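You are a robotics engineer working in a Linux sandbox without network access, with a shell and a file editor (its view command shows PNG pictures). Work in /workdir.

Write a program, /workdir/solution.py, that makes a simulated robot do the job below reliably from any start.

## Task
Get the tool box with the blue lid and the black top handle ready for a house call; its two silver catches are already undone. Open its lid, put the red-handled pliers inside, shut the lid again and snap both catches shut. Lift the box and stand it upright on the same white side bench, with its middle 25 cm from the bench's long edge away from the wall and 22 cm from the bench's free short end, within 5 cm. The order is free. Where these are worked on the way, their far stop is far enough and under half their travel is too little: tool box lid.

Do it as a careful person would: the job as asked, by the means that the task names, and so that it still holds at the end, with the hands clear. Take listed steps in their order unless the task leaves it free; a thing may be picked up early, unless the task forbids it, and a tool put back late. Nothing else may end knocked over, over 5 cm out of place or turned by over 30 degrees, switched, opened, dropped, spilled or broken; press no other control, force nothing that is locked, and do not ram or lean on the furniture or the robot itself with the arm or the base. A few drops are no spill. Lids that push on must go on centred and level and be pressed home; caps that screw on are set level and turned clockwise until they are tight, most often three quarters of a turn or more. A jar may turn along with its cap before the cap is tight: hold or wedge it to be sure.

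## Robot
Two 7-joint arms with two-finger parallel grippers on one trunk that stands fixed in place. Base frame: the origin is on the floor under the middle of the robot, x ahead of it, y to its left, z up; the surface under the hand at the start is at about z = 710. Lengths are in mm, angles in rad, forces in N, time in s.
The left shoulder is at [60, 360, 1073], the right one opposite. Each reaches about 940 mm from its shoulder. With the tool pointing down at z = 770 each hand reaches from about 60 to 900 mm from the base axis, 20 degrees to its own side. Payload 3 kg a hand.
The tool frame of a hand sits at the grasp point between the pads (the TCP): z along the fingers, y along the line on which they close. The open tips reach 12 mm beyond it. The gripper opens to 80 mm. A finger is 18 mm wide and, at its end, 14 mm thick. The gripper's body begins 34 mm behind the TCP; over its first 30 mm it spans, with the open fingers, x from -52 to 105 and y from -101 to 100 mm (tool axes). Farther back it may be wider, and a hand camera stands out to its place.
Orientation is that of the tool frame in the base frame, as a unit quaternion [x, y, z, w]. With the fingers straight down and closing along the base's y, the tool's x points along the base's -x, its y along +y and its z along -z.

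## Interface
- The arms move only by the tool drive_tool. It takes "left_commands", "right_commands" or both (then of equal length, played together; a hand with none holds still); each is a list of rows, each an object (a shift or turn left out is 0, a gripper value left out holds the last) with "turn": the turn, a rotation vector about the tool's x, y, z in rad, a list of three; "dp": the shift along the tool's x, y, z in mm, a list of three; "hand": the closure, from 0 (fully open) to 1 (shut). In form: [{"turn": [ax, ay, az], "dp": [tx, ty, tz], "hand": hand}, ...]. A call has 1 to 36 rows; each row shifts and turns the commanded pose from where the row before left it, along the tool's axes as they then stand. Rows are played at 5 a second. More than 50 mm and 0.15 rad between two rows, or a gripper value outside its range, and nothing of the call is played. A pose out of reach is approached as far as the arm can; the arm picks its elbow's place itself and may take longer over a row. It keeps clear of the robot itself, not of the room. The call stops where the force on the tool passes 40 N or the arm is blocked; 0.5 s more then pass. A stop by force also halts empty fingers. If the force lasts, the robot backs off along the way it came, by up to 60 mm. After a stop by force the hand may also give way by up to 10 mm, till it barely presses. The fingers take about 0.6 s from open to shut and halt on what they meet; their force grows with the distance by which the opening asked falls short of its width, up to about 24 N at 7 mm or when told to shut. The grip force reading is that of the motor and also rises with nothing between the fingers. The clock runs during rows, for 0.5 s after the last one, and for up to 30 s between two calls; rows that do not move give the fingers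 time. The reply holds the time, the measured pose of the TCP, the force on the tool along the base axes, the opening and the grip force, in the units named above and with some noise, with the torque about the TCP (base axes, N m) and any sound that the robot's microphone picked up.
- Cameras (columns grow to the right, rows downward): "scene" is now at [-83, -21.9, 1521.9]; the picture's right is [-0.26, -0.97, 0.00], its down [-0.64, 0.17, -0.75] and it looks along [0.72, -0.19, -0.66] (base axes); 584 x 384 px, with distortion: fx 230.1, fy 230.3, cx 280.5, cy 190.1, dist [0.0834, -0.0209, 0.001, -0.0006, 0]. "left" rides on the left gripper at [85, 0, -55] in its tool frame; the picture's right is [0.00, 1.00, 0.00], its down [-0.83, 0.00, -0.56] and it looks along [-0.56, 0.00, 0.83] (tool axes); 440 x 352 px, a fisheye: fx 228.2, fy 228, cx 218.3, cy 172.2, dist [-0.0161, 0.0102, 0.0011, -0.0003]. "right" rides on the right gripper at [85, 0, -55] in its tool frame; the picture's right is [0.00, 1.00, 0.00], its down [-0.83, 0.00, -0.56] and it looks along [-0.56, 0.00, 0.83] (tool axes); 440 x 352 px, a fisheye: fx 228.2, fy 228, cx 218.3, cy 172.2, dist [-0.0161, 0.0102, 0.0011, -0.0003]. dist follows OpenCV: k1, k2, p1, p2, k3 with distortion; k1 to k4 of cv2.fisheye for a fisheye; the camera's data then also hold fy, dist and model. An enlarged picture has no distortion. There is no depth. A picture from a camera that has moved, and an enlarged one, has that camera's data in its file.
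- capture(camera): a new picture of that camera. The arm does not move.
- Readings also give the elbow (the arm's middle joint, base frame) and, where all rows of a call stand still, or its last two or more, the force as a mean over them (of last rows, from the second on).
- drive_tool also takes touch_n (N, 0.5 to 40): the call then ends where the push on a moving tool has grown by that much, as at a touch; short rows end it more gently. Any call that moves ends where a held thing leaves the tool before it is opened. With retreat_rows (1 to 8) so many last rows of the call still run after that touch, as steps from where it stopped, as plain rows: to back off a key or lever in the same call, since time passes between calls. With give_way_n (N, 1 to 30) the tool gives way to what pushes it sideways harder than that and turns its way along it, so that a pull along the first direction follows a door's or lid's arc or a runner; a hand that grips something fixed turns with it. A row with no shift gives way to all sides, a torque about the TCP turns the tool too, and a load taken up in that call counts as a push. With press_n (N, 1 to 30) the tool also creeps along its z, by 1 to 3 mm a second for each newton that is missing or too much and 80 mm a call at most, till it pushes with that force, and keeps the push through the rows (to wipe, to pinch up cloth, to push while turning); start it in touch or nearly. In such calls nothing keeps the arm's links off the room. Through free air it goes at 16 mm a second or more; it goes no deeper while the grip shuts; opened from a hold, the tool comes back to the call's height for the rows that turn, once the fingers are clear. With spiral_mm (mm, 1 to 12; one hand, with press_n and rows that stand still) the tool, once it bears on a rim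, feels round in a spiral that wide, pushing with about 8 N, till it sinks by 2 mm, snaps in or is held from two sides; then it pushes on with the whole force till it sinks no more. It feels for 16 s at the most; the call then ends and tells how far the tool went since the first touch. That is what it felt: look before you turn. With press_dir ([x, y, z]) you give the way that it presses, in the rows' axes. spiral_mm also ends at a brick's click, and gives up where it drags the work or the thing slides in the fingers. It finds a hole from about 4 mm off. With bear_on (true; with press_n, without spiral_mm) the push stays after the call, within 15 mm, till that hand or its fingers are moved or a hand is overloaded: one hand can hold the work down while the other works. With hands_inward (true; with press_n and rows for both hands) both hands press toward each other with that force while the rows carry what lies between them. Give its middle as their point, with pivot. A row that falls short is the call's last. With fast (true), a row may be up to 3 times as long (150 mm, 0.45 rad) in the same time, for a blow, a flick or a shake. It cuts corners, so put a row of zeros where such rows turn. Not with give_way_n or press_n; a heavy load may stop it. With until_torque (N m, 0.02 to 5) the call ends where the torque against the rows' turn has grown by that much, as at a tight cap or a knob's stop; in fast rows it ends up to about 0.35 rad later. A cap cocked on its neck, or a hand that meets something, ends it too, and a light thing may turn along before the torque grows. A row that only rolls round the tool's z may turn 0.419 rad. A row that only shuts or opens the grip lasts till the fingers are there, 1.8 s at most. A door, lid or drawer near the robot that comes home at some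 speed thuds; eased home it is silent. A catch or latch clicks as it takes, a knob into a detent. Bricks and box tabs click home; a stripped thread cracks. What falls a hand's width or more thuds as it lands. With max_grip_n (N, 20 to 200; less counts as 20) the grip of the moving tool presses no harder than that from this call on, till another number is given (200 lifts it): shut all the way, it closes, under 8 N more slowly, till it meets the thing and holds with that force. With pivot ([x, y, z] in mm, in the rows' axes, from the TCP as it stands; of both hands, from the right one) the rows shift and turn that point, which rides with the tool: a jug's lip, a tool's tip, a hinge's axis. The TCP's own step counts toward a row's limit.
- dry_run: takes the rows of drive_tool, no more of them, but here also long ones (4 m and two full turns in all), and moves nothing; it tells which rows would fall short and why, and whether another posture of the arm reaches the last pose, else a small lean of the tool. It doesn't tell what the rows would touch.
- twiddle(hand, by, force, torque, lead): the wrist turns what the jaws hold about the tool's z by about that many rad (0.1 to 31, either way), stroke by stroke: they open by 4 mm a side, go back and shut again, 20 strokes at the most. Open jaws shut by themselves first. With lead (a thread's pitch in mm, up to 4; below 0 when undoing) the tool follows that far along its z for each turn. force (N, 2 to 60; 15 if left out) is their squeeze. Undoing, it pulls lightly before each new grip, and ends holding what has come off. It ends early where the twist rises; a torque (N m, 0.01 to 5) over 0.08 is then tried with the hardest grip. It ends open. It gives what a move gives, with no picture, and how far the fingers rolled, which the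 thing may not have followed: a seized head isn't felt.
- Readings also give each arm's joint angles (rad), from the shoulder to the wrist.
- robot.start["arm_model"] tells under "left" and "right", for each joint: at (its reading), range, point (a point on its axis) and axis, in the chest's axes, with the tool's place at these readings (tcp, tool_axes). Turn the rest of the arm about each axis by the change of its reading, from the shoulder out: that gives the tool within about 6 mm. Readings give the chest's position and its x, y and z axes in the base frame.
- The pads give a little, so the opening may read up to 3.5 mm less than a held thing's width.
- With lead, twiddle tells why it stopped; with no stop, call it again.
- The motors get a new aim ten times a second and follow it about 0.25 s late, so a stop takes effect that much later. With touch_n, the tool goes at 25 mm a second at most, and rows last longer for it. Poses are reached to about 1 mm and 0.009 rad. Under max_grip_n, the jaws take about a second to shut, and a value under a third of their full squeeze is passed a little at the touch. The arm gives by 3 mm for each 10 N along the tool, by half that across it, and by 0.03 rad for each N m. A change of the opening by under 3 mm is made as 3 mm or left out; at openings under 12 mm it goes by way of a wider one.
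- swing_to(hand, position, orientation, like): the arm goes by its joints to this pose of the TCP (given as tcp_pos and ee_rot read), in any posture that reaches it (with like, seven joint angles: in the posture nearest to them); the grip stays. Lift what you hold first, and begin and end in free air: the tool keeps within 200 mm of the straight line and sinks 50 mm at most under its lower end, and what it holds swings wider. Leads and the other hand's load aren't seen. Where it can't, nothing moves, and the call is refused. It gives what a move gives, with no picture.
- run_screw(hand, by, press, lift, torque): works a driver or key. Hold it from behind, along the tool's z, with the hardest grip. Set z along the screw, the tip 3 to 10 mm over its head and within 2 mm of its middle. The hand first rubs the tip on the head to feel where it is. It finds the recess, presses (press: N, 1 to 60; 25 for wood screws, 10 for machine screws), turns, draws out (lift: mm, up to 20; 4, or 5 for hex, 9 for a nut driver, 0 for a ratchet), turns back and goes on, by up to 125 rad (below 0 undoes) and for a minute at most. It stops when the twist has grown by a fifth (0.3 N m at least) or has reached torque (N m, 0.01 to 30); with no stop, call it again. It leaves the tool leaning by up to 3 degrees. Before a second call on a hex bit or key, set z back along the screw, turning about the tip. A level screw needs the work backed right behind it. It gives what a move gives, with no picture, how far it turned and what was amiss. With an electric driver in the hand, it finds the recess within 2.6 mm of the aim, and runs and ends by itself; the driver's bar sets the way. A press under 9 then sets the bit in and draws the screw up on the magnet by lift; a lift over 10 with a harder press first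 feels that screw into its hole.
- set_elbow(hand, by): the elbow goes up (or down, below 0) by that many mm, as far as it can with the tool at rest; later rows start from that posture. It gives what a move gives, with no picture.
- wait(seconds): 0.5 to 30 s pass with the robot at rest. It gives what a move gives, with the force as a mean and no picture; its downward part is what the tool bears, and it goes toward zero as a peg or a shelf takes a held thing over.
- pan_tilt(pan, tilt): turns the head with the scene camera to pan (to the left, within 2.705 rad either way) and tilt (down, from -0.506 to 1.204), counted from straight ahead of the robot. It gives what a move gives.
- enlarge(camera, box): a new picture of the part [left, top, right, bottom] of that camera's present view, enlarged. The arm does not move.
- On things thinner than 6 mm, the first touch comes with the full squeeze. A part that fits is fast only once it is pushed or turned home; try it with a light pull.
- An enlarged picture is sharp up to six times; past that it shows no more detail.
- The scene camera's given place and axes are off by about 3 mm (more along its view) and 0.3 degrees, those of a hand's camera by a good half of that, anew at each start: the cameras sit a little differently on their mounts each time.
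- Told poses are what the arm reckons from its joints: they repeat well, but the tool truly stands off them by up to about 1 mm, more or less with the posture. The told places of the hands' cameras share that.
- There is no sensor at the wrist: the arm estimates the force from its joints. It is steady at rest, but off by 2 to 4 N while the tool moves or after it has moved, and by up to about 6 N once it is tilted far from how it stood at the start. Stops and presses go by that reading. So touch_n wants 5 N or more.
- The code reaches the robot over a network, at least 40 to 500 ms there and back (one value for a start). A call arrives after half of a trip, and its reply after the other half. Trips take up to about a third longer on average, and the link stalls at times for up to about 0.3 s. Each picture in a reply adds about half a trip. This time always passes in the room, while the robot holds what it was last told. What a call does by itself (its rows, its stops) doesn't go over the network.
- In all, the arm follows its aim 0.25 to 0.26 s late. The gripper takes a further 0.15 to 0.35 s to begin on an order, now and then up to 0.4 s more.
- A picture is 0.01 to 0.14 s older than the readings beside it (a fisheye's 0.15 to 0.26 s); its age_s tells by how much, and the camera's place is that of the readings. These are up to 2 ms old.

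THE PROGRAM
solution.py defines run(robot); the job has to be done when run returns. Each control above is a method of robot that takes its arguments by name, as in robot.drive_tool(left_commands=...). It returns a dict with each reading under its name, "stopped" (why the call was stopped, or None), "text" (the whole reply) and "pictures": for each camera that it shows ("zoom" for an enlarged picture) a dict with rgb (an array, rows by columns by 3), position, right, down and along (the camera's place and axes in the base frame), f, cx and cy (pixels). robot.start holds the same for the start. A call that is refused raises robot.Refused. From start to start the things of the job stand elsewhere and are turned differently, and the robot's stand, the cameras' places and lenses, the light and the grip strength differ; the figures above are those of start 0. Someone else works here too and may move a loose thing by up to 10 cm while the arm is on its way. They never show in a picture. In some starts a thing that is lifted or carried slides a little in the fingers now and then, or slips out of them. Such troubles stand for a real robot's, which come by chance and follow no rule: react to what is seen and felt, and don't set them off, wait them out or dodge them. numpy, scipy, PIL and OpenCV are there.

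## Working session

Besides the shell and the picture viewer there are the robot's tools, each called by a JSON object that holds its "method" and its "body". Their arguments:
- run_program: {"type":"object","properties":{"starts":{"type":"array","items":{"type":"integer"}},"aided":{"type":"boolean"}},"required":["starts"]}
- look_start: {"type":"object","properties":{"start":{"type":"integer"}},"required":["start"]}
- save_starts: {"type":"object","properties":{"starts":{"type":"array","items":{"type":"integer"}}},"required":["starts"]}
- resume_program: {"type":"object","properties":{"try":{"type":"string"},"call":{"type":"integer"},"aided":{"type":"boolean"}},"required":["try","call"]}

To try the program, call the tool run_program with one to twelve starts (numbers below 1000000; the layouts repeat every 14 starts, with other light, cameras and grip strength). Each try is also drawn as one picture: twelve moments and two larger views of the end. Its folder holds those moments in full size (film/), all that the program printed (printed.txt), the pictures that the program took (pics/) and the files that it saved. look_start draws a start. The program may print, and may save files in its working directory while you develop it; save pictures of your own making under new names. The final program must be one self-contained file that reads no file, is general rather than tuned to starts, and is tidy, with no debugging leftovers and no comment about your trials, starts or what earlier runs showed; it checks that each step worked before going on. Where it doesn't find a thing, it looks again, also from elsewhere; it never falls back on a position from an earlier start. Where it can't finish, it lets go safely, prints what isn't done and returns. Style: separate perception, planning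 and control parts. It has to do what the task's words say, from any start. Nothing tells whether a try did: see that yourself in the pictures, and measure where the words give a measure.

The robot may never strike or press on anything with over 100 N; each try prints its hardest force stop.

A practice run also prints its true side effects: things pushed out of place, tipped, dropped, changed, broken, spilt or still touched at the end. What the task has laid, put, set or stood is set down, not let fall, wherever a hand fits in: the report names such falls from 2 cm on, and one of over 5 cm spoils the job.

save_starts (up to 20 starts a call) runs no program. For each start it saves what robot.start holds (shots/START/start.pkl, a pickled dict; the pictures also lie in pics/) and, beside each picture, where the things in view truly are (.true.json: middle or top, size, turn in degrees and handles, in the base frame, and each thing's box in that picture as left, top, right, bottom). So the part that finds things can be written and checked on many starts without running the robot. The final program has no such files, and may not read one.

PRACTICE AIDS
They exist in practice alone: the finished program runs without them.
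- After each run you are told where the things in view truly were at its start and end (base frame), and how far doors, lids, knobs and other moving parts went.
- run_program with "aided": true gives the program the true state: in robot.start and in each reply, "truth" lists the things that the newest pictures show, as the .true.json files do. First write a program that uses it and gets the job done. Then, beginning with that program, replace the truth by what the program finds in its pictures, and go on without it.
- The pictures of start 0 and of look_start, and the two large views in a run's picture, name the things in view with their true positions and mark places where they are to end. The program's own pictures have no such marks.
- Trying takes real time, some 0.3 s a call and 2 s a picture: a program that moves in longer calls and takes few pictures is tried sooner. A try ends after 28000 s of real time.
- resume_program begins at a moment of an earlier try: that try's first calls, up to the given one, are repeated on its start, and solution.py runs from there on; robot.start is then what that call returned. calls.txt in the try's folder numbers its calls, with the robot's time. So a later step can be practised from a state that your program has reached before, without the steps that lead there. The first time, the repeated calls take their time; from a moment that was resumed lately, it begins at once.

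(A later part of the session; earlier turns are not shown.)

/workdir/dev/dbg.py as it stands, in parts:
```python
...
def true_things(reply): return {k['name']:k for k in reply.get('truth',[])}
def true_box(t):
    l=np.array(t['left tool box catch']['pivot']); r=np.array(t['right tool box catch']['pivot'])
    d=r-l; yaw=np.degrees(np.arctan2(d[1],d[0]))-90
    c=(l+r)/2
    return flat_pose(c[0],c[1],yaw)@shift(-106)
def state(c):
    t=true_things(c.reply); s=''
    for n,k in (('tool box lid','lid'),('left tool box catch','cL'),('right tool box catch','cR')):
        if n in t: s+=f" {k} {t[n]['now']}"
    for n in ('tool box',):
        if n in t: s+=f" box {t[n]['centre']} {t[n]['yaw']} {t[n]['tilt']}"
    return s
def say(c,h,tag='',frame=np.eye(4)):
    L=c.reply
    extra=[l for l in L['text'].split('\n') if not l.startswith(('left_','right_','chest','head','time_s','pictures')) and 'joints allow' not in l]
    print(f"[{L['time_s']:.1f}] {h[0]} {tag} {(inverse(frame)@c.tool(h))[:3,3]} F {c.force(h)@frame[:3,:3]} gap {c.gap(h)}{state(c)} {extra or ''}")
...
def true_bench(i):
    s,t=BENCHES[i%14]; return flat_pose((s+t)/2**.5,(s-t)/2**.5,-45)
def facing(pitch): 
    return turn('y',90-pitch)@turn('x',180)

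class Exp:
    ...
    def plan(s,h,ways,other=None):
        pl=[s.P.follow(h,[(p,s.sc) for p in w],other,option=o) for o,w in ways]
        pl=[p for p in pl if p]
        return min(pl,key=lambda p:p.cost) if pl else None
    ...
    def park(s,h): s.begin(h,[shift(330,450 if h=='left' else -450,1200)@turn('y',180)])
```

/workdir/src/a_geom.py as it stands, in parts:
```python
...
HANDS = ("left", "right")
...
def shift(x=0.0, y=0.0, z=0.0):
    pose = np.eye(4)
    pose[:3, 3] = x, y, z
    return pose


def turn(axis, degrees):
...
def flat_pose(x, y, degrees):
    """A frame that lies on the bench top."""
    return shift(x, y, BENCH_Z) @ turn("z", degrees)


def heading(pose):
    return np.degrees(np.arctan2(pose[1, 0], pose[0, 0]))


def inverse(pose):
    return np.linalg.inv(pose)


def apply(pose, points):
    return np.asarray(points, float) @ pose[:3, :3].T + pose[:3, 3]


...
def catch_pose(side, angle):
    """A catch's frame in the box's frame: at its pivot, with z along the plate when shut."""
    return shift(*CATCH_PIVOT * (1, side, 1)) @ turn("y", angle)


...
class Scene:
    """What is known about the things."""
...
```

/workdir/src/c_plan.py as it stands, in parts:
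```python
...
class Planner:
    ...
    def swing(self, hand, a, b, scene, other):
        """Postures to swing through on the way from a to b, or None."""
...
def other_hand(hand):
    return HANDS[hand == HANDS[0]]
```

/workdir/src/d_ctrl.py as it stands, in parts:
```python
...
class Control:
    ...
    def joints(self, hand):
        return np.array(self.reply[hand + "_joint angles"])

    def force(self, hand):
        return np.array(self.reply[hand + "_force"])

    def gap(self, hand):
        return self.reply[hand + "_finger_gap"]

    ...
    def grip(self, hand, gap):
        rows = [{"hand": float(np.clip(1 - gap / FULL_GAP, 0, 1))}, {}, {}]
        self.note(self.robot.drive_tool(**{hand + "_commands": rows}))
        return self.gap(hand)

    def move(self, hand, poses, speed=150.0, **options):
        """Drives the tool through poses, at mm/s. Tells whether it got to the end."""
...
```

```bash
cd /workdir; cat > dev/x3.py <<'EOF'
class View:
    def __init__(s,p): s.p=p
def which(robot):
    b=true_things(robot.start)['tool box']['centre']
    import json
    d=[np.hypot(*(np.array([k for k in json.load(open(f'/workdir/shots/{i}/pics/000_scene.true.json'))['things'] if k['name']=='tool box'][0]['centre'])-b)[:2]) for i in range(14)]
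    return int(np.argmin(d))
def run(robot):
    E=Exp(robot,which(robot)); c=E.c; sc=E.sc; B=sc.box
    for h in HANDS: E.park(h)
    corner=shift(9,0,-13)
    for side in (1,-1):
        y=112*side
        def at(t,p=50): 
            q=apply(catch_pose(side,t),(7.5,0,40)); return B@shift(q[0]-4,q[1],q[2])@facing(p)@corner
        way=[at(90)@shift(z=-50),at(90)]+[at(t) for t in (80,70,60,50,40,30,20,10,4)]
        sc.catches=(0,0)
        pls=[E.plan(h,[(0,way)],c.joints(other_hand(h))) for h in HANDS]
        pl=min([p for p in pls if p],key=lambda p:p.cost); h=pl.hand
        c.swing(h,pl.postures[0],sc); c.grip(h,55); c.move(h,[at(90)],60); c.grip(h,0); c.move(h,way[2:],40); say(c,h,'swung',B)
        c.grip(h,80); c.move(h,[at(10)@shift(z=-80)])
        def sq(p,roll,back=0):
            u=np.array([-np.sin(np.radians(p)),0,np.cos(np.radians(p))])
            U=np.array([90,y,173.]); C=np.array([131.4,y,130]); gap=(U-C)@u
            return B@shift(*(U-u*(gap/2-1)))@facing(p)@turn('z',roll)@shift(z=-13-back)
        pl=E.plan(h,[(o,[sq(*o,back=60),sq(*o)]) for o in ((35,90),(35,-90))],c.joints(other_hand(h)))
        print(h,pl.option,pl.cost)
        c.swing(h,pl.postures[0],sc); c.move(h,[sq(*pl.option)],60); say(c,h,'in',B)
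        robot.capture(camera='scene')
        for g in (68,64,60,56,52,0):
            c.grip(h,g); say(c,h,f"g{g} {c.reply[h+'_gripper_force']}",B)
        robot.capture(camera=h)
        c.grip(h,80); c.move(h,[sq(*pl.option,back=80)]); say(c,h,'off',B)
        E.park(h)
EOF
cat src/a_geom.py src/c_plan.py src/d_ctrl.py dev/dbg.py dev/x3.py > solution.py
```

```text
(no output)
```

{"method": "run_program", "body": {"starts": [0], "aided": true}}

```text
start 0: the program ran to its end; ended at 82 s after 50 calls; force stops 0; side effects: none; picture: runs/016_start0/film.png
truly, at the start (base frame, mm): tool box lid middle [670.0, 80.0, 874.0], turned to -0.0 degrees (shut 0.0, open 105.0); pliers middle [594.0, -231.0, 718.0], turned 126.0 degrees; tool box middle [669.0, 80.0, 771.0], turned -133.0 degrees; left tool box catch middle [651.0, 249.0, 796.0], turned to 90.0 degrees (shut 0.0, open 90.0); right tool box catch middle [500.0, 84.0, 796.0], turned to 90.0 degrees (shut 0.0, open 90.0)
truly, at the end (base frame, mm): tool box lid middle [670.0, 81.0, 874.0], turned to -0.0 degrees (shut 0.0, open 105.0); pliers middle [594.0, -231.0, 718.0], turned 126.0 degrees; tool box middle [669.0, 81.0, 771.0], turned -133.0 degrees; left tool box catch middle [667.0, 236.0, 828.0], turned to 0.0 degrees (shut 0.0, open 90.0); right tool box catch middle [515.0, 71.0, 828.0], turned to 0.0 degrees (shut 0.0, open 90.0)
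truly, parts that move: tool box lid turns from 0 (shut) to 105 (open) degrees: -0 at the start, -0 to -0 on the way, -0 at the end; left tool box catch turns from 0 (shut) to 90 (open) degrees: 90 at the start, -0 to 90 on the way, 0 at the end; right tool box catch turns from 0 (shut) to 90 (open) degrees: 90 at the start, 0 to 90 on the way, 0 at the end
[21.5] l swung [127.6 111.8 134.7] F [ 1.7  1.1 -4.2] gap 36.0 lid -0.0 cL 90.0 cR 7.0 box [669.0, 81.0, 771.0] -133.0 0 
left (35, -90) 2.5233880640310367
[29.0] l in [117.  111.8 157. ] F [ 0.6  0.7 -1.4] gap 79.9 lid -0.0 cL 90.0 cR 5.2 box [669.0, 81.0, 771.0] -133.0 0 
[30.8] l g68 0.1 [116.8 112.1 157. ] F [ 0.6  0.8 -1.4] gap 68.0 lid -0.0 cL 90.0 cR 5.2 box [669.0, 81.0, 771.0] -133.0 0 
[32.0] l g64 0.0 [116.8 112.1 157. ] F [ 0.6  0.7 -1.5] gap 63.9 lid -0.0 cL 90.0 cR 5.2 box [669.0, 81.0, 771.0] -133.0 0 
[33.2] l g60 0.2 [116.8 112.  157.1] F [ 0.4  0.5 -1.3] gap 59.8 lid -0.0 cL 90.0 cR 5.1 box [669.0, 81.0, 771.0] -133.0 0 
[35.0] l g56 18.5 [116.4 112.1 157.5] F [-1.2 -0.9  1.2] gap 57.8 lid -0.0 cL 90.0 cR 3.4 box [669.0, 81.0, 771.0] -133.0 0 
[36.2] l g52 18.7 [116.4 112.1 157.5] F [-1.3 -0.9  1.1] gap 57.8 lid -0.0 cL 90.0 cR 3.4 box [669.0, 81.0, 771.0] -133.0 0 
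[37.4] l g0 23.3 [116.1 112.3 158.2] F [-2.7  1.3  1.4] gap 55.4 lid -0.0 cL 90.0 cR 0.2 box [669.0, 81.0, 771.0] -133.0 0 ['heard: click']
[40.8] l off [183.3 112.1 202.7] F [-0.9  2.8 -0.9] gap 79.9 lid -0.0 cL 90.0 cR 0.0 box [669.0, 81.0, 771.0] -133.0 0 
[58.5] l swung [ 127.2 -112.3  134.3] F [-0.8  2.2 -5.2] gap 36.0 lid -0.0 cL 7.3 cR 0.0 box [669.0, 81.0, 771.0] -133.0 0 
left (35, -90) 0.352771901778836
[65.9] l in [ 117.2 -112.3  156.9] F [ 0.6  2.  -0.4] gap 79.9 lid -0.0 cL 5.2 cR 0.0 box [669.0, 81.0, 771.0] -133.0 0 
[67.7] l g68 0.1 [ 117.4 -112.4  156.8] F [ 0.7  2.1 -0.4] gap 68.0 lid -0.0 cL 5.2 cR 0.0 box [669.0, 81.0, 771.0] -133.0 0 
[68.9] l g64 0.0 [ 117.4 -112.4  156.8] F [ 0.6  2.  -0.4] gap 63.9 lid -0.0 cL 5.2 cR 0.0 box [669.0, 81.0, 771.0] -133.0 0 
[70.1] l g60 0.0 [ 117.4 -112.4  156.8] F [ 0.7  2.  -0.5] gap 59.8 lid -0.0 cL 5.2 cR 0.0 box [669.0, 81.0, 771.0] -133.0 0 
[71.9] l g56 19.7 [ 116.9 -112.2  158.3] F [ 0.7  2.5 -1. ] gap 54.4 lid -0.0 cL -0.0 cR 0.0 box [669.0, 81.0, 771.0] -133.0 0 ['heard: click', 'stopped in row 3 (left hand): the held thing left the tool; the commanded pose is now the measured one']
[73.1] l g52 19.7 [ 116.9 -112.2  158.3] F [ 2.1  3.  -0.9] gap 54.4 lid -0.0 cL -0.0 cR 0.0 box [669.0, 81.0, 771.0] -133.0 0 
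[74.3] l g0 19.5 [ 116.9 -112.2  158.3] F [ 2.5  2.9 -0.8] gap 54.4 lid -0.0 cL -0.0 cR 0.0 box [669.0, 81.0, 771.0] -133.0 0 
[77.3] l off [ 183.5 -112.9  203.1] F [-0.7  2.8 -1. ] gap 79.9 lid -0.0 cL 0.0 cR 0.0 box [669.0, 81.0, 771.0] -133.0 0
```

```bash
cd /workdir; python3 - <<'EOF'
s=open('dev/x3.py').read()
s=s.replace("; say(c,h,'swung',B)","").replace("        print(h,pl.option,pl.cost)\n","").replace("; say(c,h,'in',B)","").replace("        robot.capture(camera='scene')\n","").replace("        robot.capture(camera=h)\n","").replace("; say(c,h,'off',B)","")
s=s.replace("for g in (68,64,60,56,52,0):\n            c.grip(h,g); say(c,h,f\"g{g} {c.reply[h+'_gripper_force']}\",B)",
"for g in (61,57.5,0):\n            c.grip(h,g); print(g,c.reply[h+'_gripper_force'],c.gap(h),c.force(h)@B[:3,:3],state(c)[9:26],'click' in c.reply['text'])")
open('dev/x4.py','w').write(s)
EOF
cat src/a_geom.py src/c_plan.py src/d_ctrl.py dev/dbg.py dev/x4.py > solution.py; tail -12 solution.py
```

```text
        c.swing(h,pl.postures[0],sc); c.grip(h,55); c.move(h,[at(90)],60); c.grip(h,0); c.move(h,way[2:],40)
        c.grip(h,80); c.move(h,[at(10)@shift(z=-80)])
        def sq(p,roll,back=0):
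            u=np.array([-np.sin(np.radians(p)),0,np.cos(np.radians(p))])
            U=np.array([90,y,173.]); C=np.array([131.4,y,130]); gap=(U-C)@u
            return B@shift(*(U-u*(gap/2-1)))@facing(p)@turn('z',roll)@shift(z=-13-back)
        pl=E.plan(h,[(o,[sq(*o,back=60),sq(*o)]) for o in ((35,90),(35,-90))],c.joints(other_hand(h)))
        c.swing(h,pl.postures[0],sc); c.move(h,[sq(*pl.option)],60)
        for g in (61,57.5,0):
            c.grip(h,g); print(g,c.reply[h+'_gripper_force'],c.gap(h),c.force(h)@B[:3,:3],state(c)[9:26],'click' in c.reply['text'])
        c.grip(h,80); c.move(h,[sq(*pl.option,back=80)])
        E.park(h)
```

{"method": "run_program", "body": {"starts": [14,28,42,56,70,84,98,112], "aided": true}}

```text
start 14: the program ran to its end; ended at 79 s after 40 calls; force stops 0; side effects: none; picture: runs/017_start14/film.png
truly, at the start (base frame, mm): tool box lid middle [670.0, 80.0, 874.0], turned to -0.0 degrees (shut 0.0, open 105.0); pliers middle [594.0, -231.0, 718.0], turned 126.0 degrees; tool box middle [669.0, 80.0, 771.0], turned -133.0 degrees; left tool box catch middle [651.0, 249.0, 796.0], turned to 90.0 degrees (shut 0.0, open 90.0); right tool box catch middle [500.0, 84.0, 796.0], turned to 90.0 degrees (shut 0.0, open 90.0)
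truly, at the end (base frame, mm): tool box lid middle [669.0, 80.0, 874.0], turned to -0.0 degrees (shut 0.0, open 105.0); pliers middle [594.0, -231.0, 718.0], turned 126.0 degrees; tool box middle [669.0, 81.0, 771.0], turned -133.0 degrees; left tool box catch middle [667.0, 235.0, 828.0], turned to 0.0 degrees (shut 0.0, open 90.0); right tool box catch middle [515.0, 71.0, 828.0], turned to 0.0 degrees (shut 0.0, open 90.0)
truly, parts that move: tool box lid turns from 0 (shut) to 105 (open) degrees: -0 at the start, -0 to -0 on the way, -0 at the end; left tool box catch turns from 0 (shut) to 90 (open) degrees: 90 at the start, -0 to 90 on the way, 0 at the end; right tool box catch turns from 0 (shut) to 90 (open) degrees: 90 at the start, -0 to 90 on the way, 0 at the end
61 0.9 61.2 [-1.3 -1.2  0.2]  cL 90.0 cR 5.2 b False
57.5 28.2 55.4 [-1.7  1.3  5.6]  cL 90.0 cR -0.0  True
0 37.3 54.7 [-2.8 -0.3  5. ]  cL 90.0 cR -0.0  False
61 0.1 61.0 [ 0.  -0.8  0.2]  cL 5.2 cR 0.0 bo False
57.5 28.1 55.4 [-1.4  0.6  4.9]  cL -0.0 cR 0.0 b True
0 36.7 54.5 [-1.4 -1.1  3.2]  cL -0.0 cR 0.0 b False

start 28: the program ran to its end; ended at 82 s after 40 calls; force stops 0; side effects: none; picture: runs/017_start28/film.png
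truly, at the start (base frame, mm): tool box lid middle [670.0, 80.0, 874.0], turned to -0.0 degrees (shut 0.0, open 105.0); pliers middle [594.0, -231.0, 718.0], turned 126.0 degrees; tool box middle [669.0, 80.0, 771.0], turned -133.0 degrees; left tool box catch middle [651.0, 249.0, 796.0], turned to 90.0 degrees (shut 0.0, open 90.0); right tool box catch middle [500.0, 84.0, 796.0], turned to 90.0 degrees (shut 0.0, open 90.0)
truly, at the end (base frame, mm): tool box lid middle [669.0, 80.0, 874.0], turned to -0.0 degrees (shut 0.0, open 105.0); pliers middle [594.0, -231.0, 718.0], turned 126.0 degrees; tool box middle [668.0, 81.0, 771.0], turned -133.0 degrees; left tool box catch middle [666.0, 235.0, 828.0], turned to 0.0 degrees (shut 0.0, open 90.0); right tool box catch middle [514.0, 70.0, 828.0], turned to 0.0 degrees (shut 0.0, open 90.0)
truly, parts that move: tool box lid turns from 0 (shut) to 105 (open) degrees: -0 at the start, -0 to -0 on the way, -0 at the end; left tool box catch turns from 0 (shut) to 90 (open) degrees: 90 at the start, 0 to 90 on the way, 0 at the end; right tool box catch turns from 0 (shut) to 90 (open) degrees: 90 at the start, 0 to 90 on the way, 0 at the end
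61 0.9 61.2 [ 1.8 -2.4 -0.3]  cL 90.0 cR 5.1 b False
57.5 12.1 56.0 [ 2.6 -1.4 -1.9]  cL 90.0 cR 0.0 b True
0 24.0 55.6 [ 4.8 -1.4 -2.7]  cL 90.0 cR -0.0  False
61 0.1 61.0 [-1.2 -0.9 -2.3]  cL 5.2 cR 0.0 bo False
57.5 21.6 56.8 [-4.1 -2.2 -0.9]  cL 1.6 cR 0.0 bo False
0 20.2 56.2 [-3.1  0.3  1.4]  cL 0.9 cR 0.0 bo False

start 42: the program ran to its end; ended at 83 s after 40 calls; force stops 0; side effects: none; picture: runs/017_start42/film.png
truly, at the start (base frame, mm): tool box lid middle [670.0, 80.0, 874.0], turned to -0.0 degrees (shut 0.0, open 105.0); pliers middle [594.0, -231.0, 718.0], turned 126.0 degrees; tool box middle [669.0, 80.0, 771.0], turned -133.0 degrees; left tool box catch middle [651.0, 249.0, 796.0], turned to 90.0 degrees (shut 0.0, open 90.0); right tool box catch middle [500.0, 84.0, 796.0], turned to 90.0 degrees (shut 0.0, open 90.0)
truly, at the end (base frame, mm): tool box lid middle [670.0, 80.0, 874.0], turned to -0.0 degrees (shut 0.0, open 105.0); pliers middle [594.0, -231.0, 718.0], turned 126.0 degrees; tool box middle [669.0, 80.0, 771.0], turned -133.0 degrees; left tool box catch middle [667.0, 235.0, 828.0], turned to 0.0 degrees (shut 0.0, open 90.0); right tool box catch middle [515.0, 70.0, 828.0], turned to 0.0 degrees (shut 0.0, open 90.0)
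truly, parts that move: tool box lid turns from 0 (shut) to 105 (open) degrees: -0 at the start, -0 to -0 on the way, -0 at the end; left tool box catch turns from 0 (shut) to 90 (open) degrees: 90 at the start, 0 to 90 on the way, 0 at the end; right tool box catch turns from 0 (shut) to 90 (open) degrees: 90 at the start, -0 to 90 on the way, 0 at the end
61 0.8 60.9 [0.8 0.3 3.1]  cL 90.0 cR 5.1 b False
57.5 10.4 56.9 [1.  0.1 2.7]  cL 90.0 cR 2.4 b False
0 34.3 54.2 [2.6 0.4 4.2]  cL 90.0 cR -0.0  True
61 0.1 60.9 [ 0.7 -1.7  3. ]  cL 5.2 cR 0.0 bo False
57.5 23.5 54.6 [1.6 0.1 1.8]  cL 0.0 cR 0.0 bo True
0 34.9 54.2 [ 2.6 -0.5  2.3]  cL -0.0 cR 0.0 b False

start 56: the program ran to its end; ended at 76 s after 40 calls; force stops 0; side effects: none; picture: runs/017_start56/film.png
truly, at the start (base frame, mm): tool box lid middle [670.0, 80.0, 874.0], turned to -0.0 degrees (shut 0.0, open 105.0); pliers middle [594.0, -231.0, 718.0], turned 126.0 degrees; tool box middle [669.0, 80.0, 771.0], turned -133.0 degrees; left tool box catch middle [651.0, 249.0, 796.0], turned to 90.0 degrees (shut 0.0, open 90.0); right tool box catch middle [500.0, 84.0, 796.0], turned to 90.0 degrees (shut 0.0, open 90.0)
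truly, at the end (base frame, mm): tool box lid middle [669.0, 80.0, 874.0], turned to -0.0 degrees (shut 0.0, open 105.0); pliers middle [594.0, -231.0, 718.0], turned 126.0 degrees; tool box middle [669.0, 80.0, 771.0], turned -133.0 degrees; left tool box catch middle [666.0, 235.0, 828.0], turned to 0.0 degrees (shut 0.0, open 90.0); right tool box catch middle [515.0, 70.0, 828.0], turned to 0.0 degrees (shut 0.0, open 90.0)
truly, parts that move: tool box lid turns from 0 (shut) to 105 (open) degrees: -0 at the start, -0 to -0 on the way, -0 at the end; left tool box catch turns from 0 (shut) to 90 (open) degrees: 90 at the start, -0 to 90 on the way, 0 at the end; right tool box catch turns from 0 (shut) to 90 (open) degrees: 90 at the start, -0 to 90 on the way, 0 at the end
61 0.0 61.0 [-1.4 -0.3  2.1]  cL 90.0 cR 5.2 b False
57.5 18.8 55.5 [-2.4 -0.2  6.6]  cL 90.0 cR 0.7 b False
0 22.3 54.8 [-2.9 -0.2  5.8]  cL 90.0 cR -0.0  True
61 0.8 60.8 [ 0.8 -0.   2.3]  cL 5.2 cR 0.0 bo False
57.5 18.6 55.5 [ 1.3 -0.2  0.6]  cL 0.7 cR 0.0 bo True
0 22.4 54.8 [ 1.4  0.4 -0.1]  cL -0.0 cR 0.0 b False

start 70: the program ran to its end; ended at 76 s after 40 calls; force stops 0; side effects: none; picture: runs/017_start70/film.png
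truly, at the start (base frame, mm): tool box lid middle [670.0, 80.0, 874.0], turned to -0.0 degrees (shut 0.0, open 105.0); pliers middle [594.0, -231.0, 718.0], turned 126.0 degrees; tool box middle [669.0, 80.0, 771.0], turned -133.0 degrees; left tool box catch middle [651.0, 249.0, 796.0], turned to 90.0 degrees (shut 0.0, open 90.0); right tool box catch middle [500.0, 84.0, 796.0], turned to 90.0 degrees (shut 0.0, open 90.0); portable television middle [830.0, -288.0, 835.0], turned -135.0 degrees
truly, at the end (base frame, mm): tool box lid middle [671.0, 79.0, 874.0], turned to -0.0 degrees (shut 0.0, open 105.0); pliers middle [594.0, -231.0, 718.0], turned 126.0 degrees; tool box middle [670.0, 80.0, 771.0], turned -133.0 degrees; left tool box catch middle [669.0, 234.0, 828.0], turned to 0.0 degrees (shut 0.0, open 90.0); right tool box catch middle [516.0, 70.0, 828.0], turned to 0.0 degrees (shut 0.0, open 90.0)
truly, parts that move: tool box lid turns from 0 (shut) to 105 (open) degrees: -0 at the start, -0 to -0 on the way, -0 at the end; left tool box catch turns from 0 (shut) to 90 (open) degrees: 90 at the start, 0 to 90 on the way, 0 at the end; right tool box catch turns from 0 (shut) to 90 (open) degrees: 90 at the start, 0 to 90 on the way, 0 at the end
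61 0.1 61.5 [-0.9 -2.   1.3]  cL 90.0 cR 5.2 b False
57.5 0.0 57.8 [-1.  -1.   1.2]  cL 90.0 cR 0.0 b True
0 37.5 53.8 [-0.1  0.1  0.2]  cL 90.0 cR -0.0  False
61 0.0 61.0 [ 0.5 -1.3  1.9]  cL 5.1 cR 0.0 bo False
57.5 0.0 58.0 [-1.2 -1.9  0.3]  cL 0.0 cR 0.0 bo True
0 37.3 53.8 [-0.2 -0.1  0.2]  cL -0.0 cR 0.0 b False

start 84: the program ran to its end; ended at 76 s after 39 calls; force stops 0; side effects: none; picture: runs/017_start84/film.png
truly, at the start (base frame, mm): tool box lid middle [670.0, 80.0, 874.0], turned to -0.0 degrees (shut 0.0, open 105.0); pliers middle [594.0, -231.0, 718.0], turned 126.0 degrees; tool box middle [669.0, 80.0, 771.0], turned -133.0 degrees; left tool box catch middle [651.0, 249.0, 796.0], turned to 90.0 degrees (shut 0.0, open 90.0); right tool box catch middle [500.0, 84.0, 796.0], turned to 90.0 degrees (shut 0.0, open 90.0)
truly, at the end (base frame, mm): tool box lid middle [669.0, 80.0, 874.0], turned to -0.0 degrees (shut 0.0, open 105.0); pliers middle [594.0, -231.0, 718.0], turned 126.0 degrees; tool box middle [668.0, 81.0, 771.0], turned -133.0 degrees; left tool box catch middle [666.0, 235.0, 828.0], turned to 0.0 degrees (shut 0.0, open 90.0); right tool box catch middle [514.0, 70.0, 828.0], turned to 0.0 degrees (shut 0.0, open 90.0)
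truly, parts that move: tool box lid turns from 0 (shut) to 105 (open) degrees: -0 at the start, -0 to -0 on the way, -0 at the end; left tool box catch turns from 0 (shut) to 90 (open) degrees: 90 at the start, -0 to 90 on the way, 0 at the end; right tool box catch turns from 0 (shut) to 90 (open) degrees: 90 at the start, -0 to 90 on the way, 0 at the end
61 0.0 60.8 [-1.4 -0.1  0.5]  cL 90.0 cR 5.2 b False
57.5 19.0 55.1 [-2.  -0.2  0.3]  cL 90.0 cR 0.1 b True
0 25.6 54.8 [-1.9 -0.5  0.6]  cL 90.0 cR -0.0  False
61 0.1 61.0 [-0.7  0.2  1. ]  cL 5.2 cR 0.0 bo False
57.5 18.1 58.1 [0.2 3.  2.4]  cL 3.2 cR 0.0 bo False
0 25.2 55.4 [-0.8  2.4  4. ]  cL -0.0 cR 0.0 b True

start 98: the program ran to its end; ended at 78 s after 40 calls; force stops 0; side effects: none; picture: runs/017_start98/film.png
truly, at the start (base frame, mm): tool box lid middle [670.0, 80.0, 874.0], turned to -0.0 degrees (shut 0.0, open 105.0); pliers middle [594.0, -231.0, 718.0], turned 126.0 degrees; tool box middle [669.0, 80.0, 771.0], turned -133.0 degrees; left tool box catch middle [651.0, 249.0, 796.0], turned to 90.0 degrees (shut 0.0, open 90.0); right tool box catch middle [500.0, 84.0, 796.0], turned to 90.0 degrees (shut 0.0, open 90.0)
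truly, at the end (base frame, mm): tool box lid middle [669.0, 81.0, 874.0], turned to -0.0 degrees (shut 0.0, open 105.0); pliers middle [594.0, -231.0, 718.0], turned 126.0 degrees; tool box middle [668.0, 81.0, 771.0], turned -133.0 degrees; left tool box catch middle [666.0, 236.0, 828.0], turned to 0.0 degrees (shut 0.0, open 90.0); right tool box catch middle [514.0, 70.0, 828.0], turned to 0.0 degrees (shut 0.0, open 90.0)
truly, parts that move: tool box lid turns from 0 (shut) to 105 (open) degrees: -0 at the start, -0 to -0 on the way, -0 at the end; left tool box catch turns from 0 (shut) to 90 (open) degrees: 90 at the start, -0 to 90 on the way, 0 at the end; right tool box catch turns from 0 (shut) to 90 (open) degrees: 90 at the start, -0 to 90 on the way, 0 at the end
61 0.1 61.0 [ 2.6 -1.  -5.7]  cL 90.0 cR 5.2 b False
57.5 18.0 55.1 [ 2.7 -0.1 -4.5]  cL 90.0 cR -0.0  True
0 25.6 55.1 [ 2.5  0.  -4.3]  cL 90.0 cR -0.0  False
61 0.4 60.7 [ 1.7 -1.6 -1.7]  cL 5.1 cR 0.0 bo False
57.5 19.1 55.1 [ 3.5 -1.8 -2.6]  cL -0.0 cR 0.0 b True
0 24.9 55.1 [ 3.7 -2.3 -2.6]  cL -0.0 cR 0.0 b False

start 112: the program ran to its end; ended at 72 s after 39 calls; force stops 0; side effects: none; picture: runs/017_start112/film.png
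truly, at the start (base frame, mm): tool box lid middle [670.0, 80.0, 874.0], turned to -0.0 degrees (shut 0.0, open 105.0); pliers middle [594.0, -231.0, 718.0], turned 126.0 degrees; tool box middle [669.0, 80.0, 771.0], turned -133.0 degrees; left tool box catch middle [651.0, 249.0, 796.0], turned to 90.0 degrees (shut 0.0, open 90.0); right tool box catch middle [500.0, 84.0, 796.0], turned to 90.0 degrees (shut 0.0, open 90.0)
truly, at the end (base frame, mm): tool box lid middle [669.0, 80.0, 874.0], turned to -0.0 degrees (shut 0.0, open 105.0); pliers middle [594.0, -231.0, 718.0], turned 126.0 degrees; tool box middle [669.0, 81.0, 771.0], turned -133.0 degrees; left tool box catch middle [667.0, 235.0, 828.0], turned to 0.0 degrees (shut 0.0, open 90.0); right tool box catch middle [515.0, 70.0, 828.0], turned to 0.0 degrees (shut 0.0, open 90.0)
truly, parts that move: tool box lid turns from 0 (shut) to 105 (open) degrees: -0 at the start, -0 to -0 on the way, -0 at the end; left tool box catch turns from 0 (shut) to 90 (open) degrees: 90 at the start, -0 to 90 on the way, 0 at the end; right tool box catch turns from 0 (shut) to 90 (open) degrees: 90 at the start, -0 to 90 on the way, 0 at the end
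61 0.0 60.5 [ 0.4 -1.1  2.8]  cL 90.0 cR 5.1 b False
57.5 24.2 54.9 [ 2.8 -1.4  0.9]  cL 90.0 cR -0.0  True
0 32.2 54.7 [ 2.  -1.3  1.3]  cL 90.0 cR -0.0  False
61 0.0 61.0 [ 0.8 -2.1  2.8]  cL 5.1 cR 0.0 bo False
57.5 10.6 56.5 [ 0.1 -1.8  3.9]  cL 0.9 cR 0.0 bo False
0 27.7 54.9 [ 1.8 -1.6  2.2]  cL -0.0 cR 0.0 b True
```

```bash
cd /workdir; python3 dev/mont.py 3 1 $(for i in 0 1 2 3 4 5 6 7 8 9 11 12; do echo shots/$i/pics/000_scene.png; done); ls runs/016_start0/pics runs/007_start2/pics; cat dev/mont.py
```

```text
runs/007_start2/pics:
000_left.json
000_left.png
000_right.json
000_right.png
000_scene.json
000_scene.png
005_left.json
005_left.png
006_zoom.json
006_zoom.png
009_left.json
009_left.png
010_zoom.json
010_zoom.png
011_zoom.json
011_zoom.png
015_left.json
015_left.png
016_zoom.json
016_zoom.png

runs/016_start0/pics:
000_left.json
000_left.png
000_right.json
000_right.png
000_scene.json
000_scene.png
021_scene.json
021_scene.png
029_left.json
029_left.png
050_scene.json
050_scene.png
058_left.json
058_left.png
import sys
from PIL import Image
def mont(files,out,cols=3,scale=1.0):
    ims=[Image.open(f).convert('RGB') for f in files]
    if scale!=1: ims=[i.resize((int(i.width*scale),int(i.height*scale)),Image.LANCZOS) for i in ims]
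    w=max(i.width for i in ims);h=max(i.height for i in ims)
    cols=min(cols,len(ims))
    W=Image.new('RGB',(w*cols,h*((len(ims)+cols-1)//cols)))
    for k,i in enumerate(ims): W.paste(i,(w*(k%cols),h*(k//cols)))
    W.save(out)
if __name__=='__main__':
    mont(sys.argv[3:],'/workdir/tmp/v.png',int(sys.argv[1]),float(sys.argv[2]))
```

View /workdir/tmp/v.png

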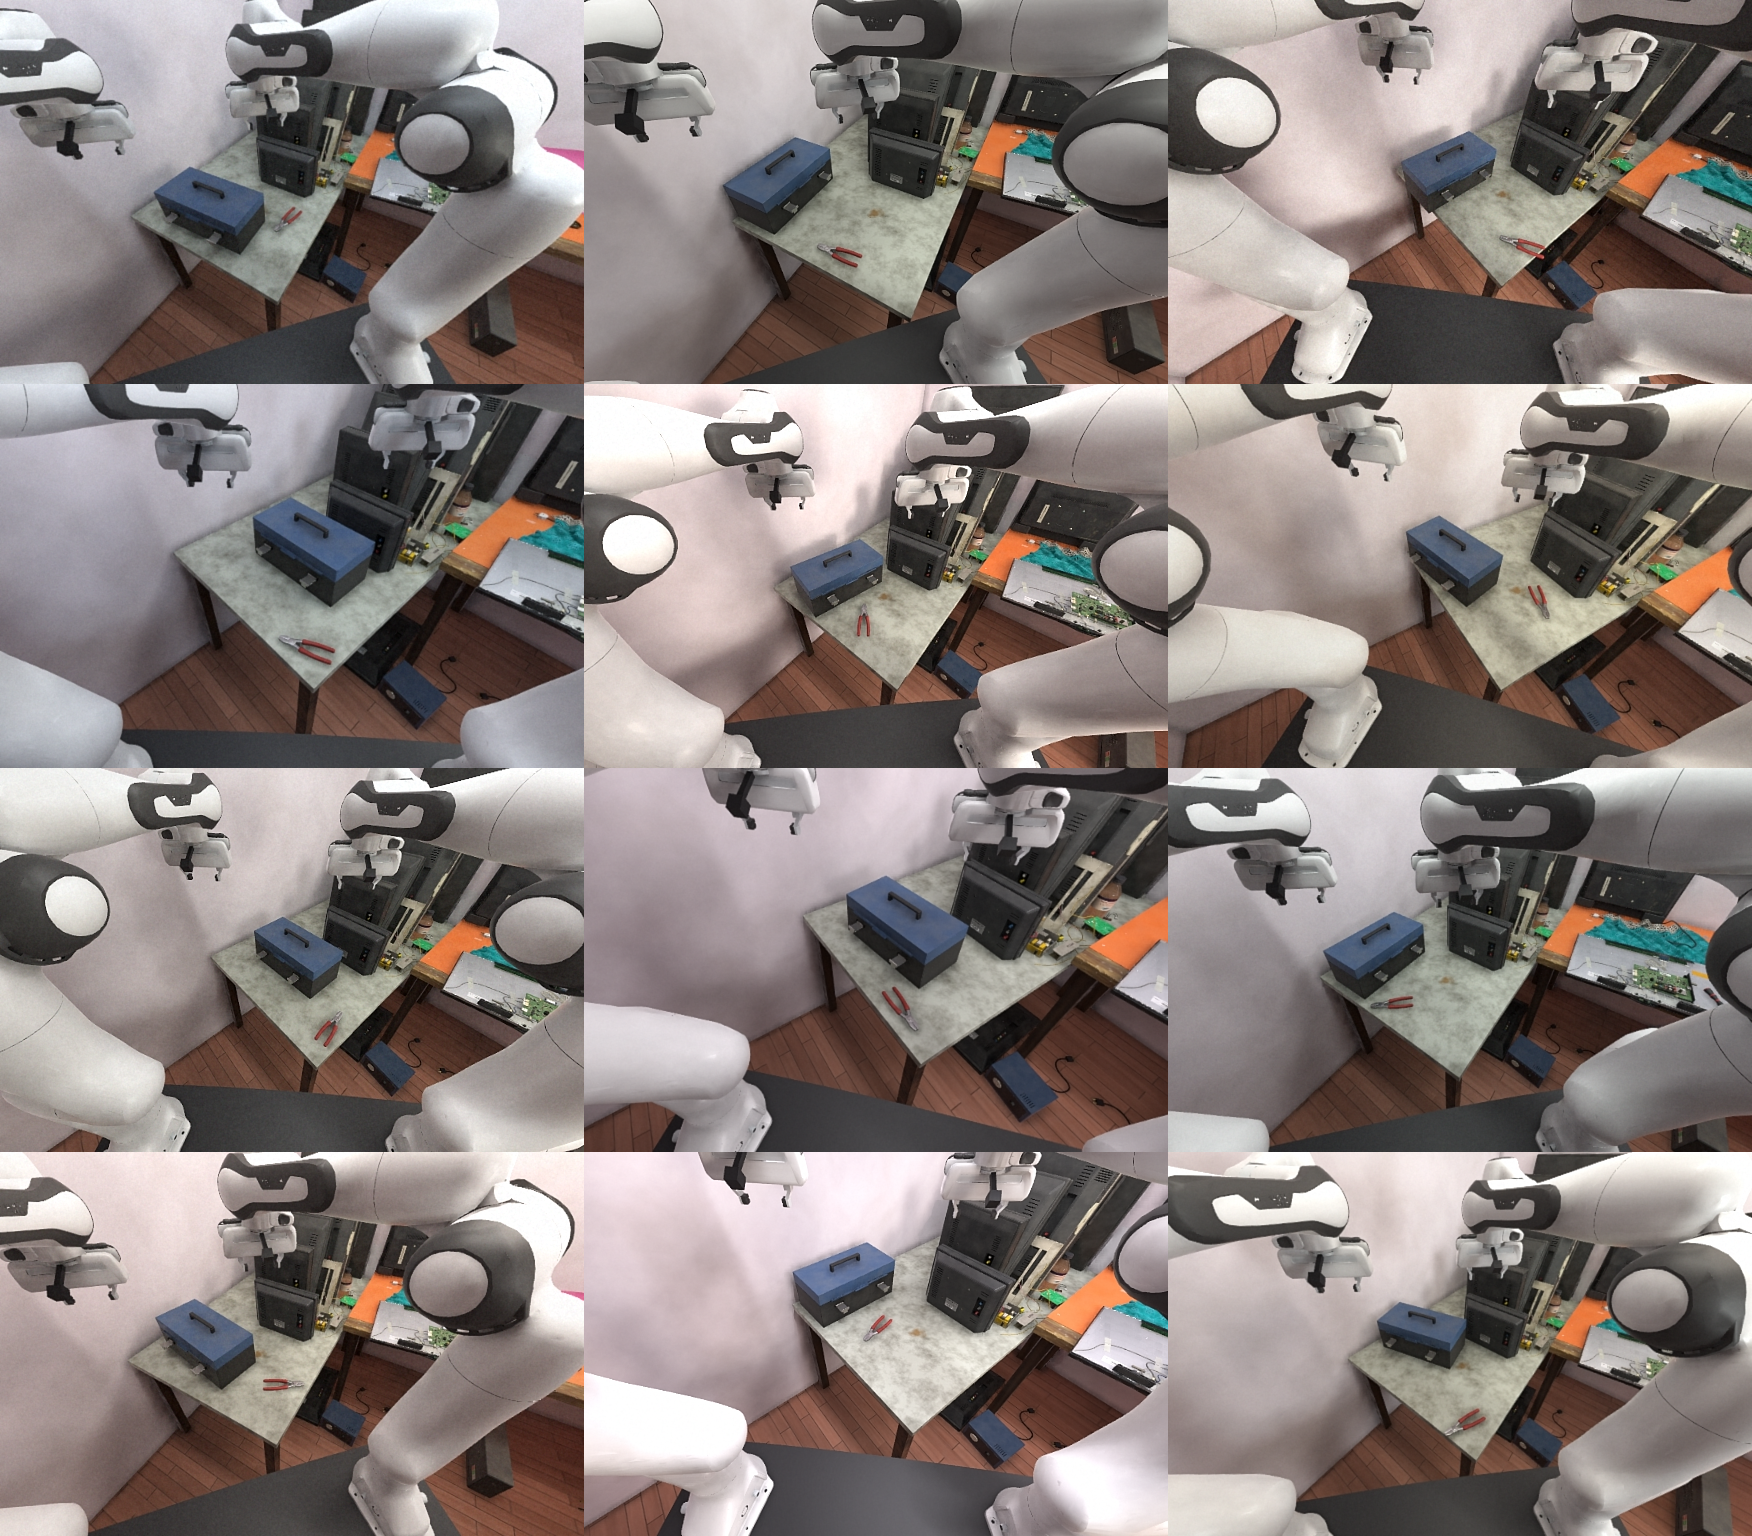

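```bash
cd /workdir; python3 dev/mont.py 4 1 runs/007_start2/pics/{005_left,006_zoom,009_left,010_zoom,011_zoom,015_left,016_zoom}.png runs/016_start0/pics/{029,058}_left.png runs/016_start0/pics/000_left.png runs/016_start0/pics/000_right.png
```

```text
(no output)
```

View /workdir/tmp/v.png

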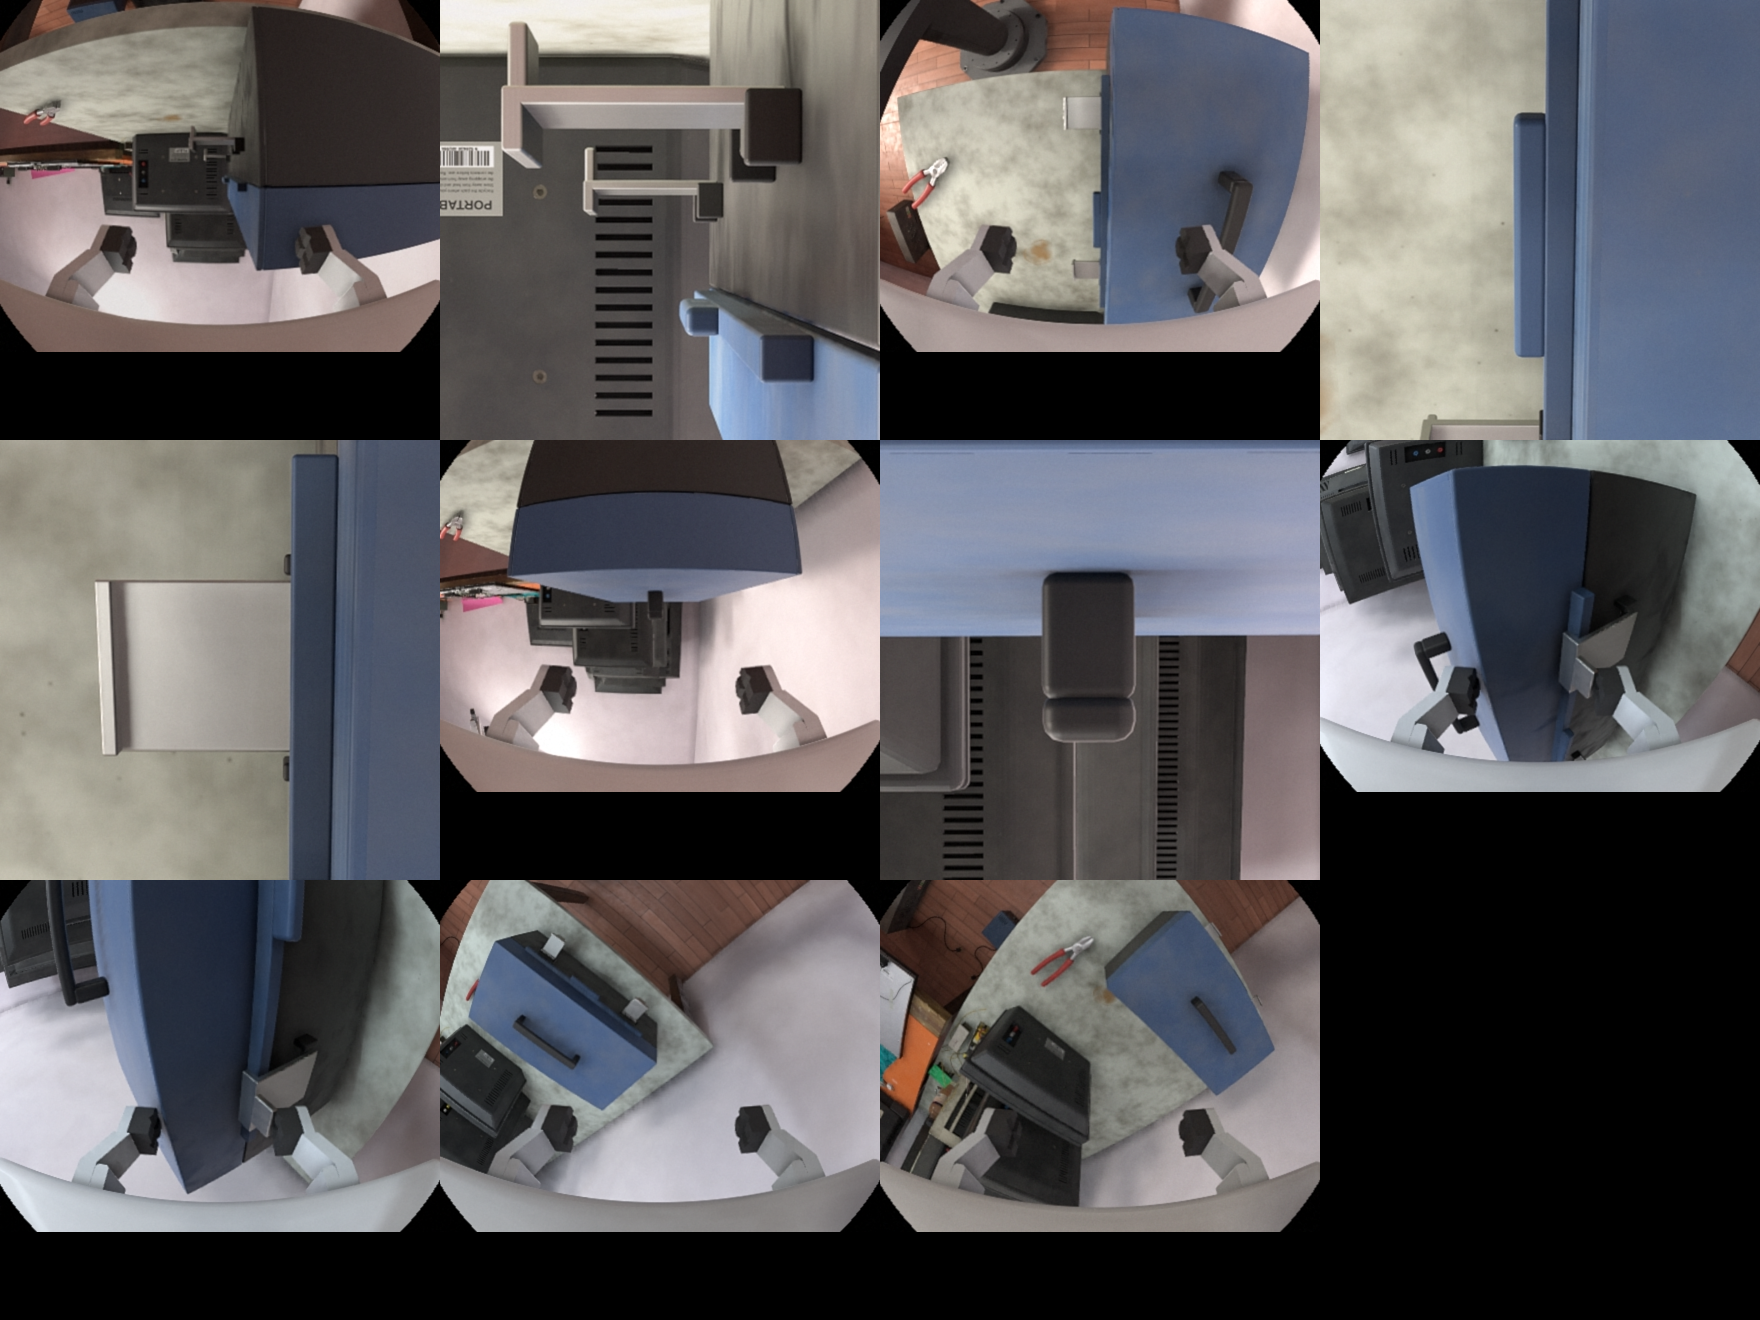

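```bash
cd /workdir; cat > dev/lib.py <<'EOF'
import json,pickle,sys,os,glob
_src=''.join(open('/workdir/'+f).read() for f in ['src/a_geom.py','src/b_perc.py','src/c_plan.py','src/c_ways.py','src/d_ctrl.py','dev/dbg.py'] if os.path.exists('/workdir/'+f))
exec(_src)
def start(i): return pickle.load(open(f'/workdir/shots/{i}/start.pkl','rb'))
def truths(i): return {k['name']:k for k in json.load(open(f'/workdir/shots/{i}/pics/000_scene.true.json'))['things']}
def true_pliers(t):
    p=t['pliers']; c=np.array(p['centre']); d=np.array(p['handles'][0])-c
    y=p['yaw']
    if np.cos(np.radians(y))*d[0]+np.sin(np.radians(y))*d[1]<0: y+=180
    return flat_pose(c[0],c[1],y)
def true_scene(i):
    t=truths(i); return Scene(true_bench(i),504,true_box(t),pliers=true_pliers(t))
EOF
cat > tmp/t1.py <<'EOF'
exec(open('/workdir/dev/lib.py').read())
for i in range(14):
    s=true_scene(i); r=inverse(s.box)@s.pliers; b=inverse(s.bench)@s.pliers; bb=inverse(s.bench)@s.box
    d=lambda P:[round(float(np.hypot(*(P[:2,3]-(60,y))))) for y in (360,-360)]
    print(i,'inbox',r[:2,3],round(heading(r)),'bench',b[:2,3],round(heading(b)),'reach pl',d(s.pliers),'box',d(s.box),bb[:2,3],round(heading(bb)))
EOF
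python3 tmp/t1.py; ls runs/*/pics/*zoom.png | head -40
```

```text
0 inbox [-150.4  279.8] 169 bench [333.4 156.7] -9 reach pl [797, 549] box [675, 753] [171.6 430.1] -178
1 inbox [ 368.4 -144.5] 7 bench [ 84.7 270.1] -83 reach pl [597, 490] box [817, 882] [230.3 638.1] -90
2 inbox [452.1  12.1] 30 bench [182.7  68.8] -60 reach pl [669, 358] box [691, 793] [172.1 520.9] -90
3 inbox [271.8 245.4] 114 bench [ 80.2 109.5] -65 reach pl [544, 473] box [838, 781] [348.8 358.3] -179
4 inbox [251.1 -23.6] -38 bench [151.6 276.7] -141 reach pl [614, 549] box [743, 800] [230.9 516.1] -103
5 inbox [-144.8  384.5] -129 bench [357.9 203.3] 64 reach pl [770, 578] box [645, 858] [130.6 545.6] -167
6 inbox [141.7 358.3] 8 bench [159.4  60.5] -171 reach pl [636, 389] box [790, 774] [295.5 421. ] -179
7 inbox [211.5 218.5] -103 bench [ 56.9 173.9] 84 reach pl [520, 536] box [754, 801] [242.1 415. ] -173
8 inbox [ 211.5 -145. ] 45 bench [ 84.5 399.9] -45 reach pl [583, 713] box [807, 941] [230.1 610.9] -90
9 inbox [-77.7 385.8] -48 bench [220.2  98.7] 121 reach pl [689, 446] box [739, 822] [215.8 492.2] 169
10 inbox [ 442.6 -157. ] -4 bench [ 73.1 145.4] -94 reach pl [538, 458] box [795, 919] [230.1 587.9] -90
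11 inbox [243.9 -30.4] 104 bench [199.7 423.3] 14 reach pl [699, 751] box [837, 996] [230.1 667.1] -90
12 inbox [330.1 362. ] 145 bench [ 80.9 116.9] -21 reach pl [558, 381] box [833, 853] [314.7 547.4] -166
13 inbox [399.6 -27.8] 153 bench [221.1 124.2] 75 reach pl [737, 490] box [752, 850] [166.6 521. ] -78
runs/003_start0/pics/001_zoom.png
runs/003_start0/pics/006_zoom.png
runs/003_start0/pics/007_zoom.png
runs/004_start0/pics/003_zoom.png
runs/004_start0/pics/006_zoom.png
runs/004_start0/pics/007_zoom.png
runs/004_start0/pics/014_zoom.png
runs/004_start0/pics/015_zoom.png
runs/004_start0/pics/020_zoom.png
runs/005_start0/pics/018_zoom.png
runs/005_start0/pics/022_zoom.png
runs/006_start0/pics/009_zoom.png
runs/006_start0/pics/021_zoom.png
runs/006_start0/pics/026_zoom.png
runs/007_start2/pics/006_zoom.png
runs/007_start2/pics/010_zoom.png
runs/007_start2/pics/011_zoom.png
runs/007_start2/pics/016_zoom.png
```

```bash
cd /workdir; python3 dev/mont.py 4 1 runs/003_start0/pics/*_zoom.png runs/004_start0/pics/0{03,06,07,14,15}_zoom.png; ls runs/008_start0/pics runs/006_start0/pics | head -60
```

```text
runs/006_start0/pics:
000_left.json
000_left.png
000_right.json
000_right.png
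000_scene.json
000_scene.png
004_left.json
004_left.png
007_left.json
007_left.png
009_zoom.json
009_zoom.png
014_left.json
014_left.png
020_left.json
020_left.png
021_zoom.json
021_zoom.png
025_left.json
025_left.png
026_zoom.json
026_zoom.png

runs/008_start0/pics:
000_left.json
000_left.png
000_right.json
000_right.png
000_scene.json
000_scene.png
006_left.json
006_left.png
013_left.json
013_left.png
023_left.json
023_left.png
036_left.json
036_left.png
```

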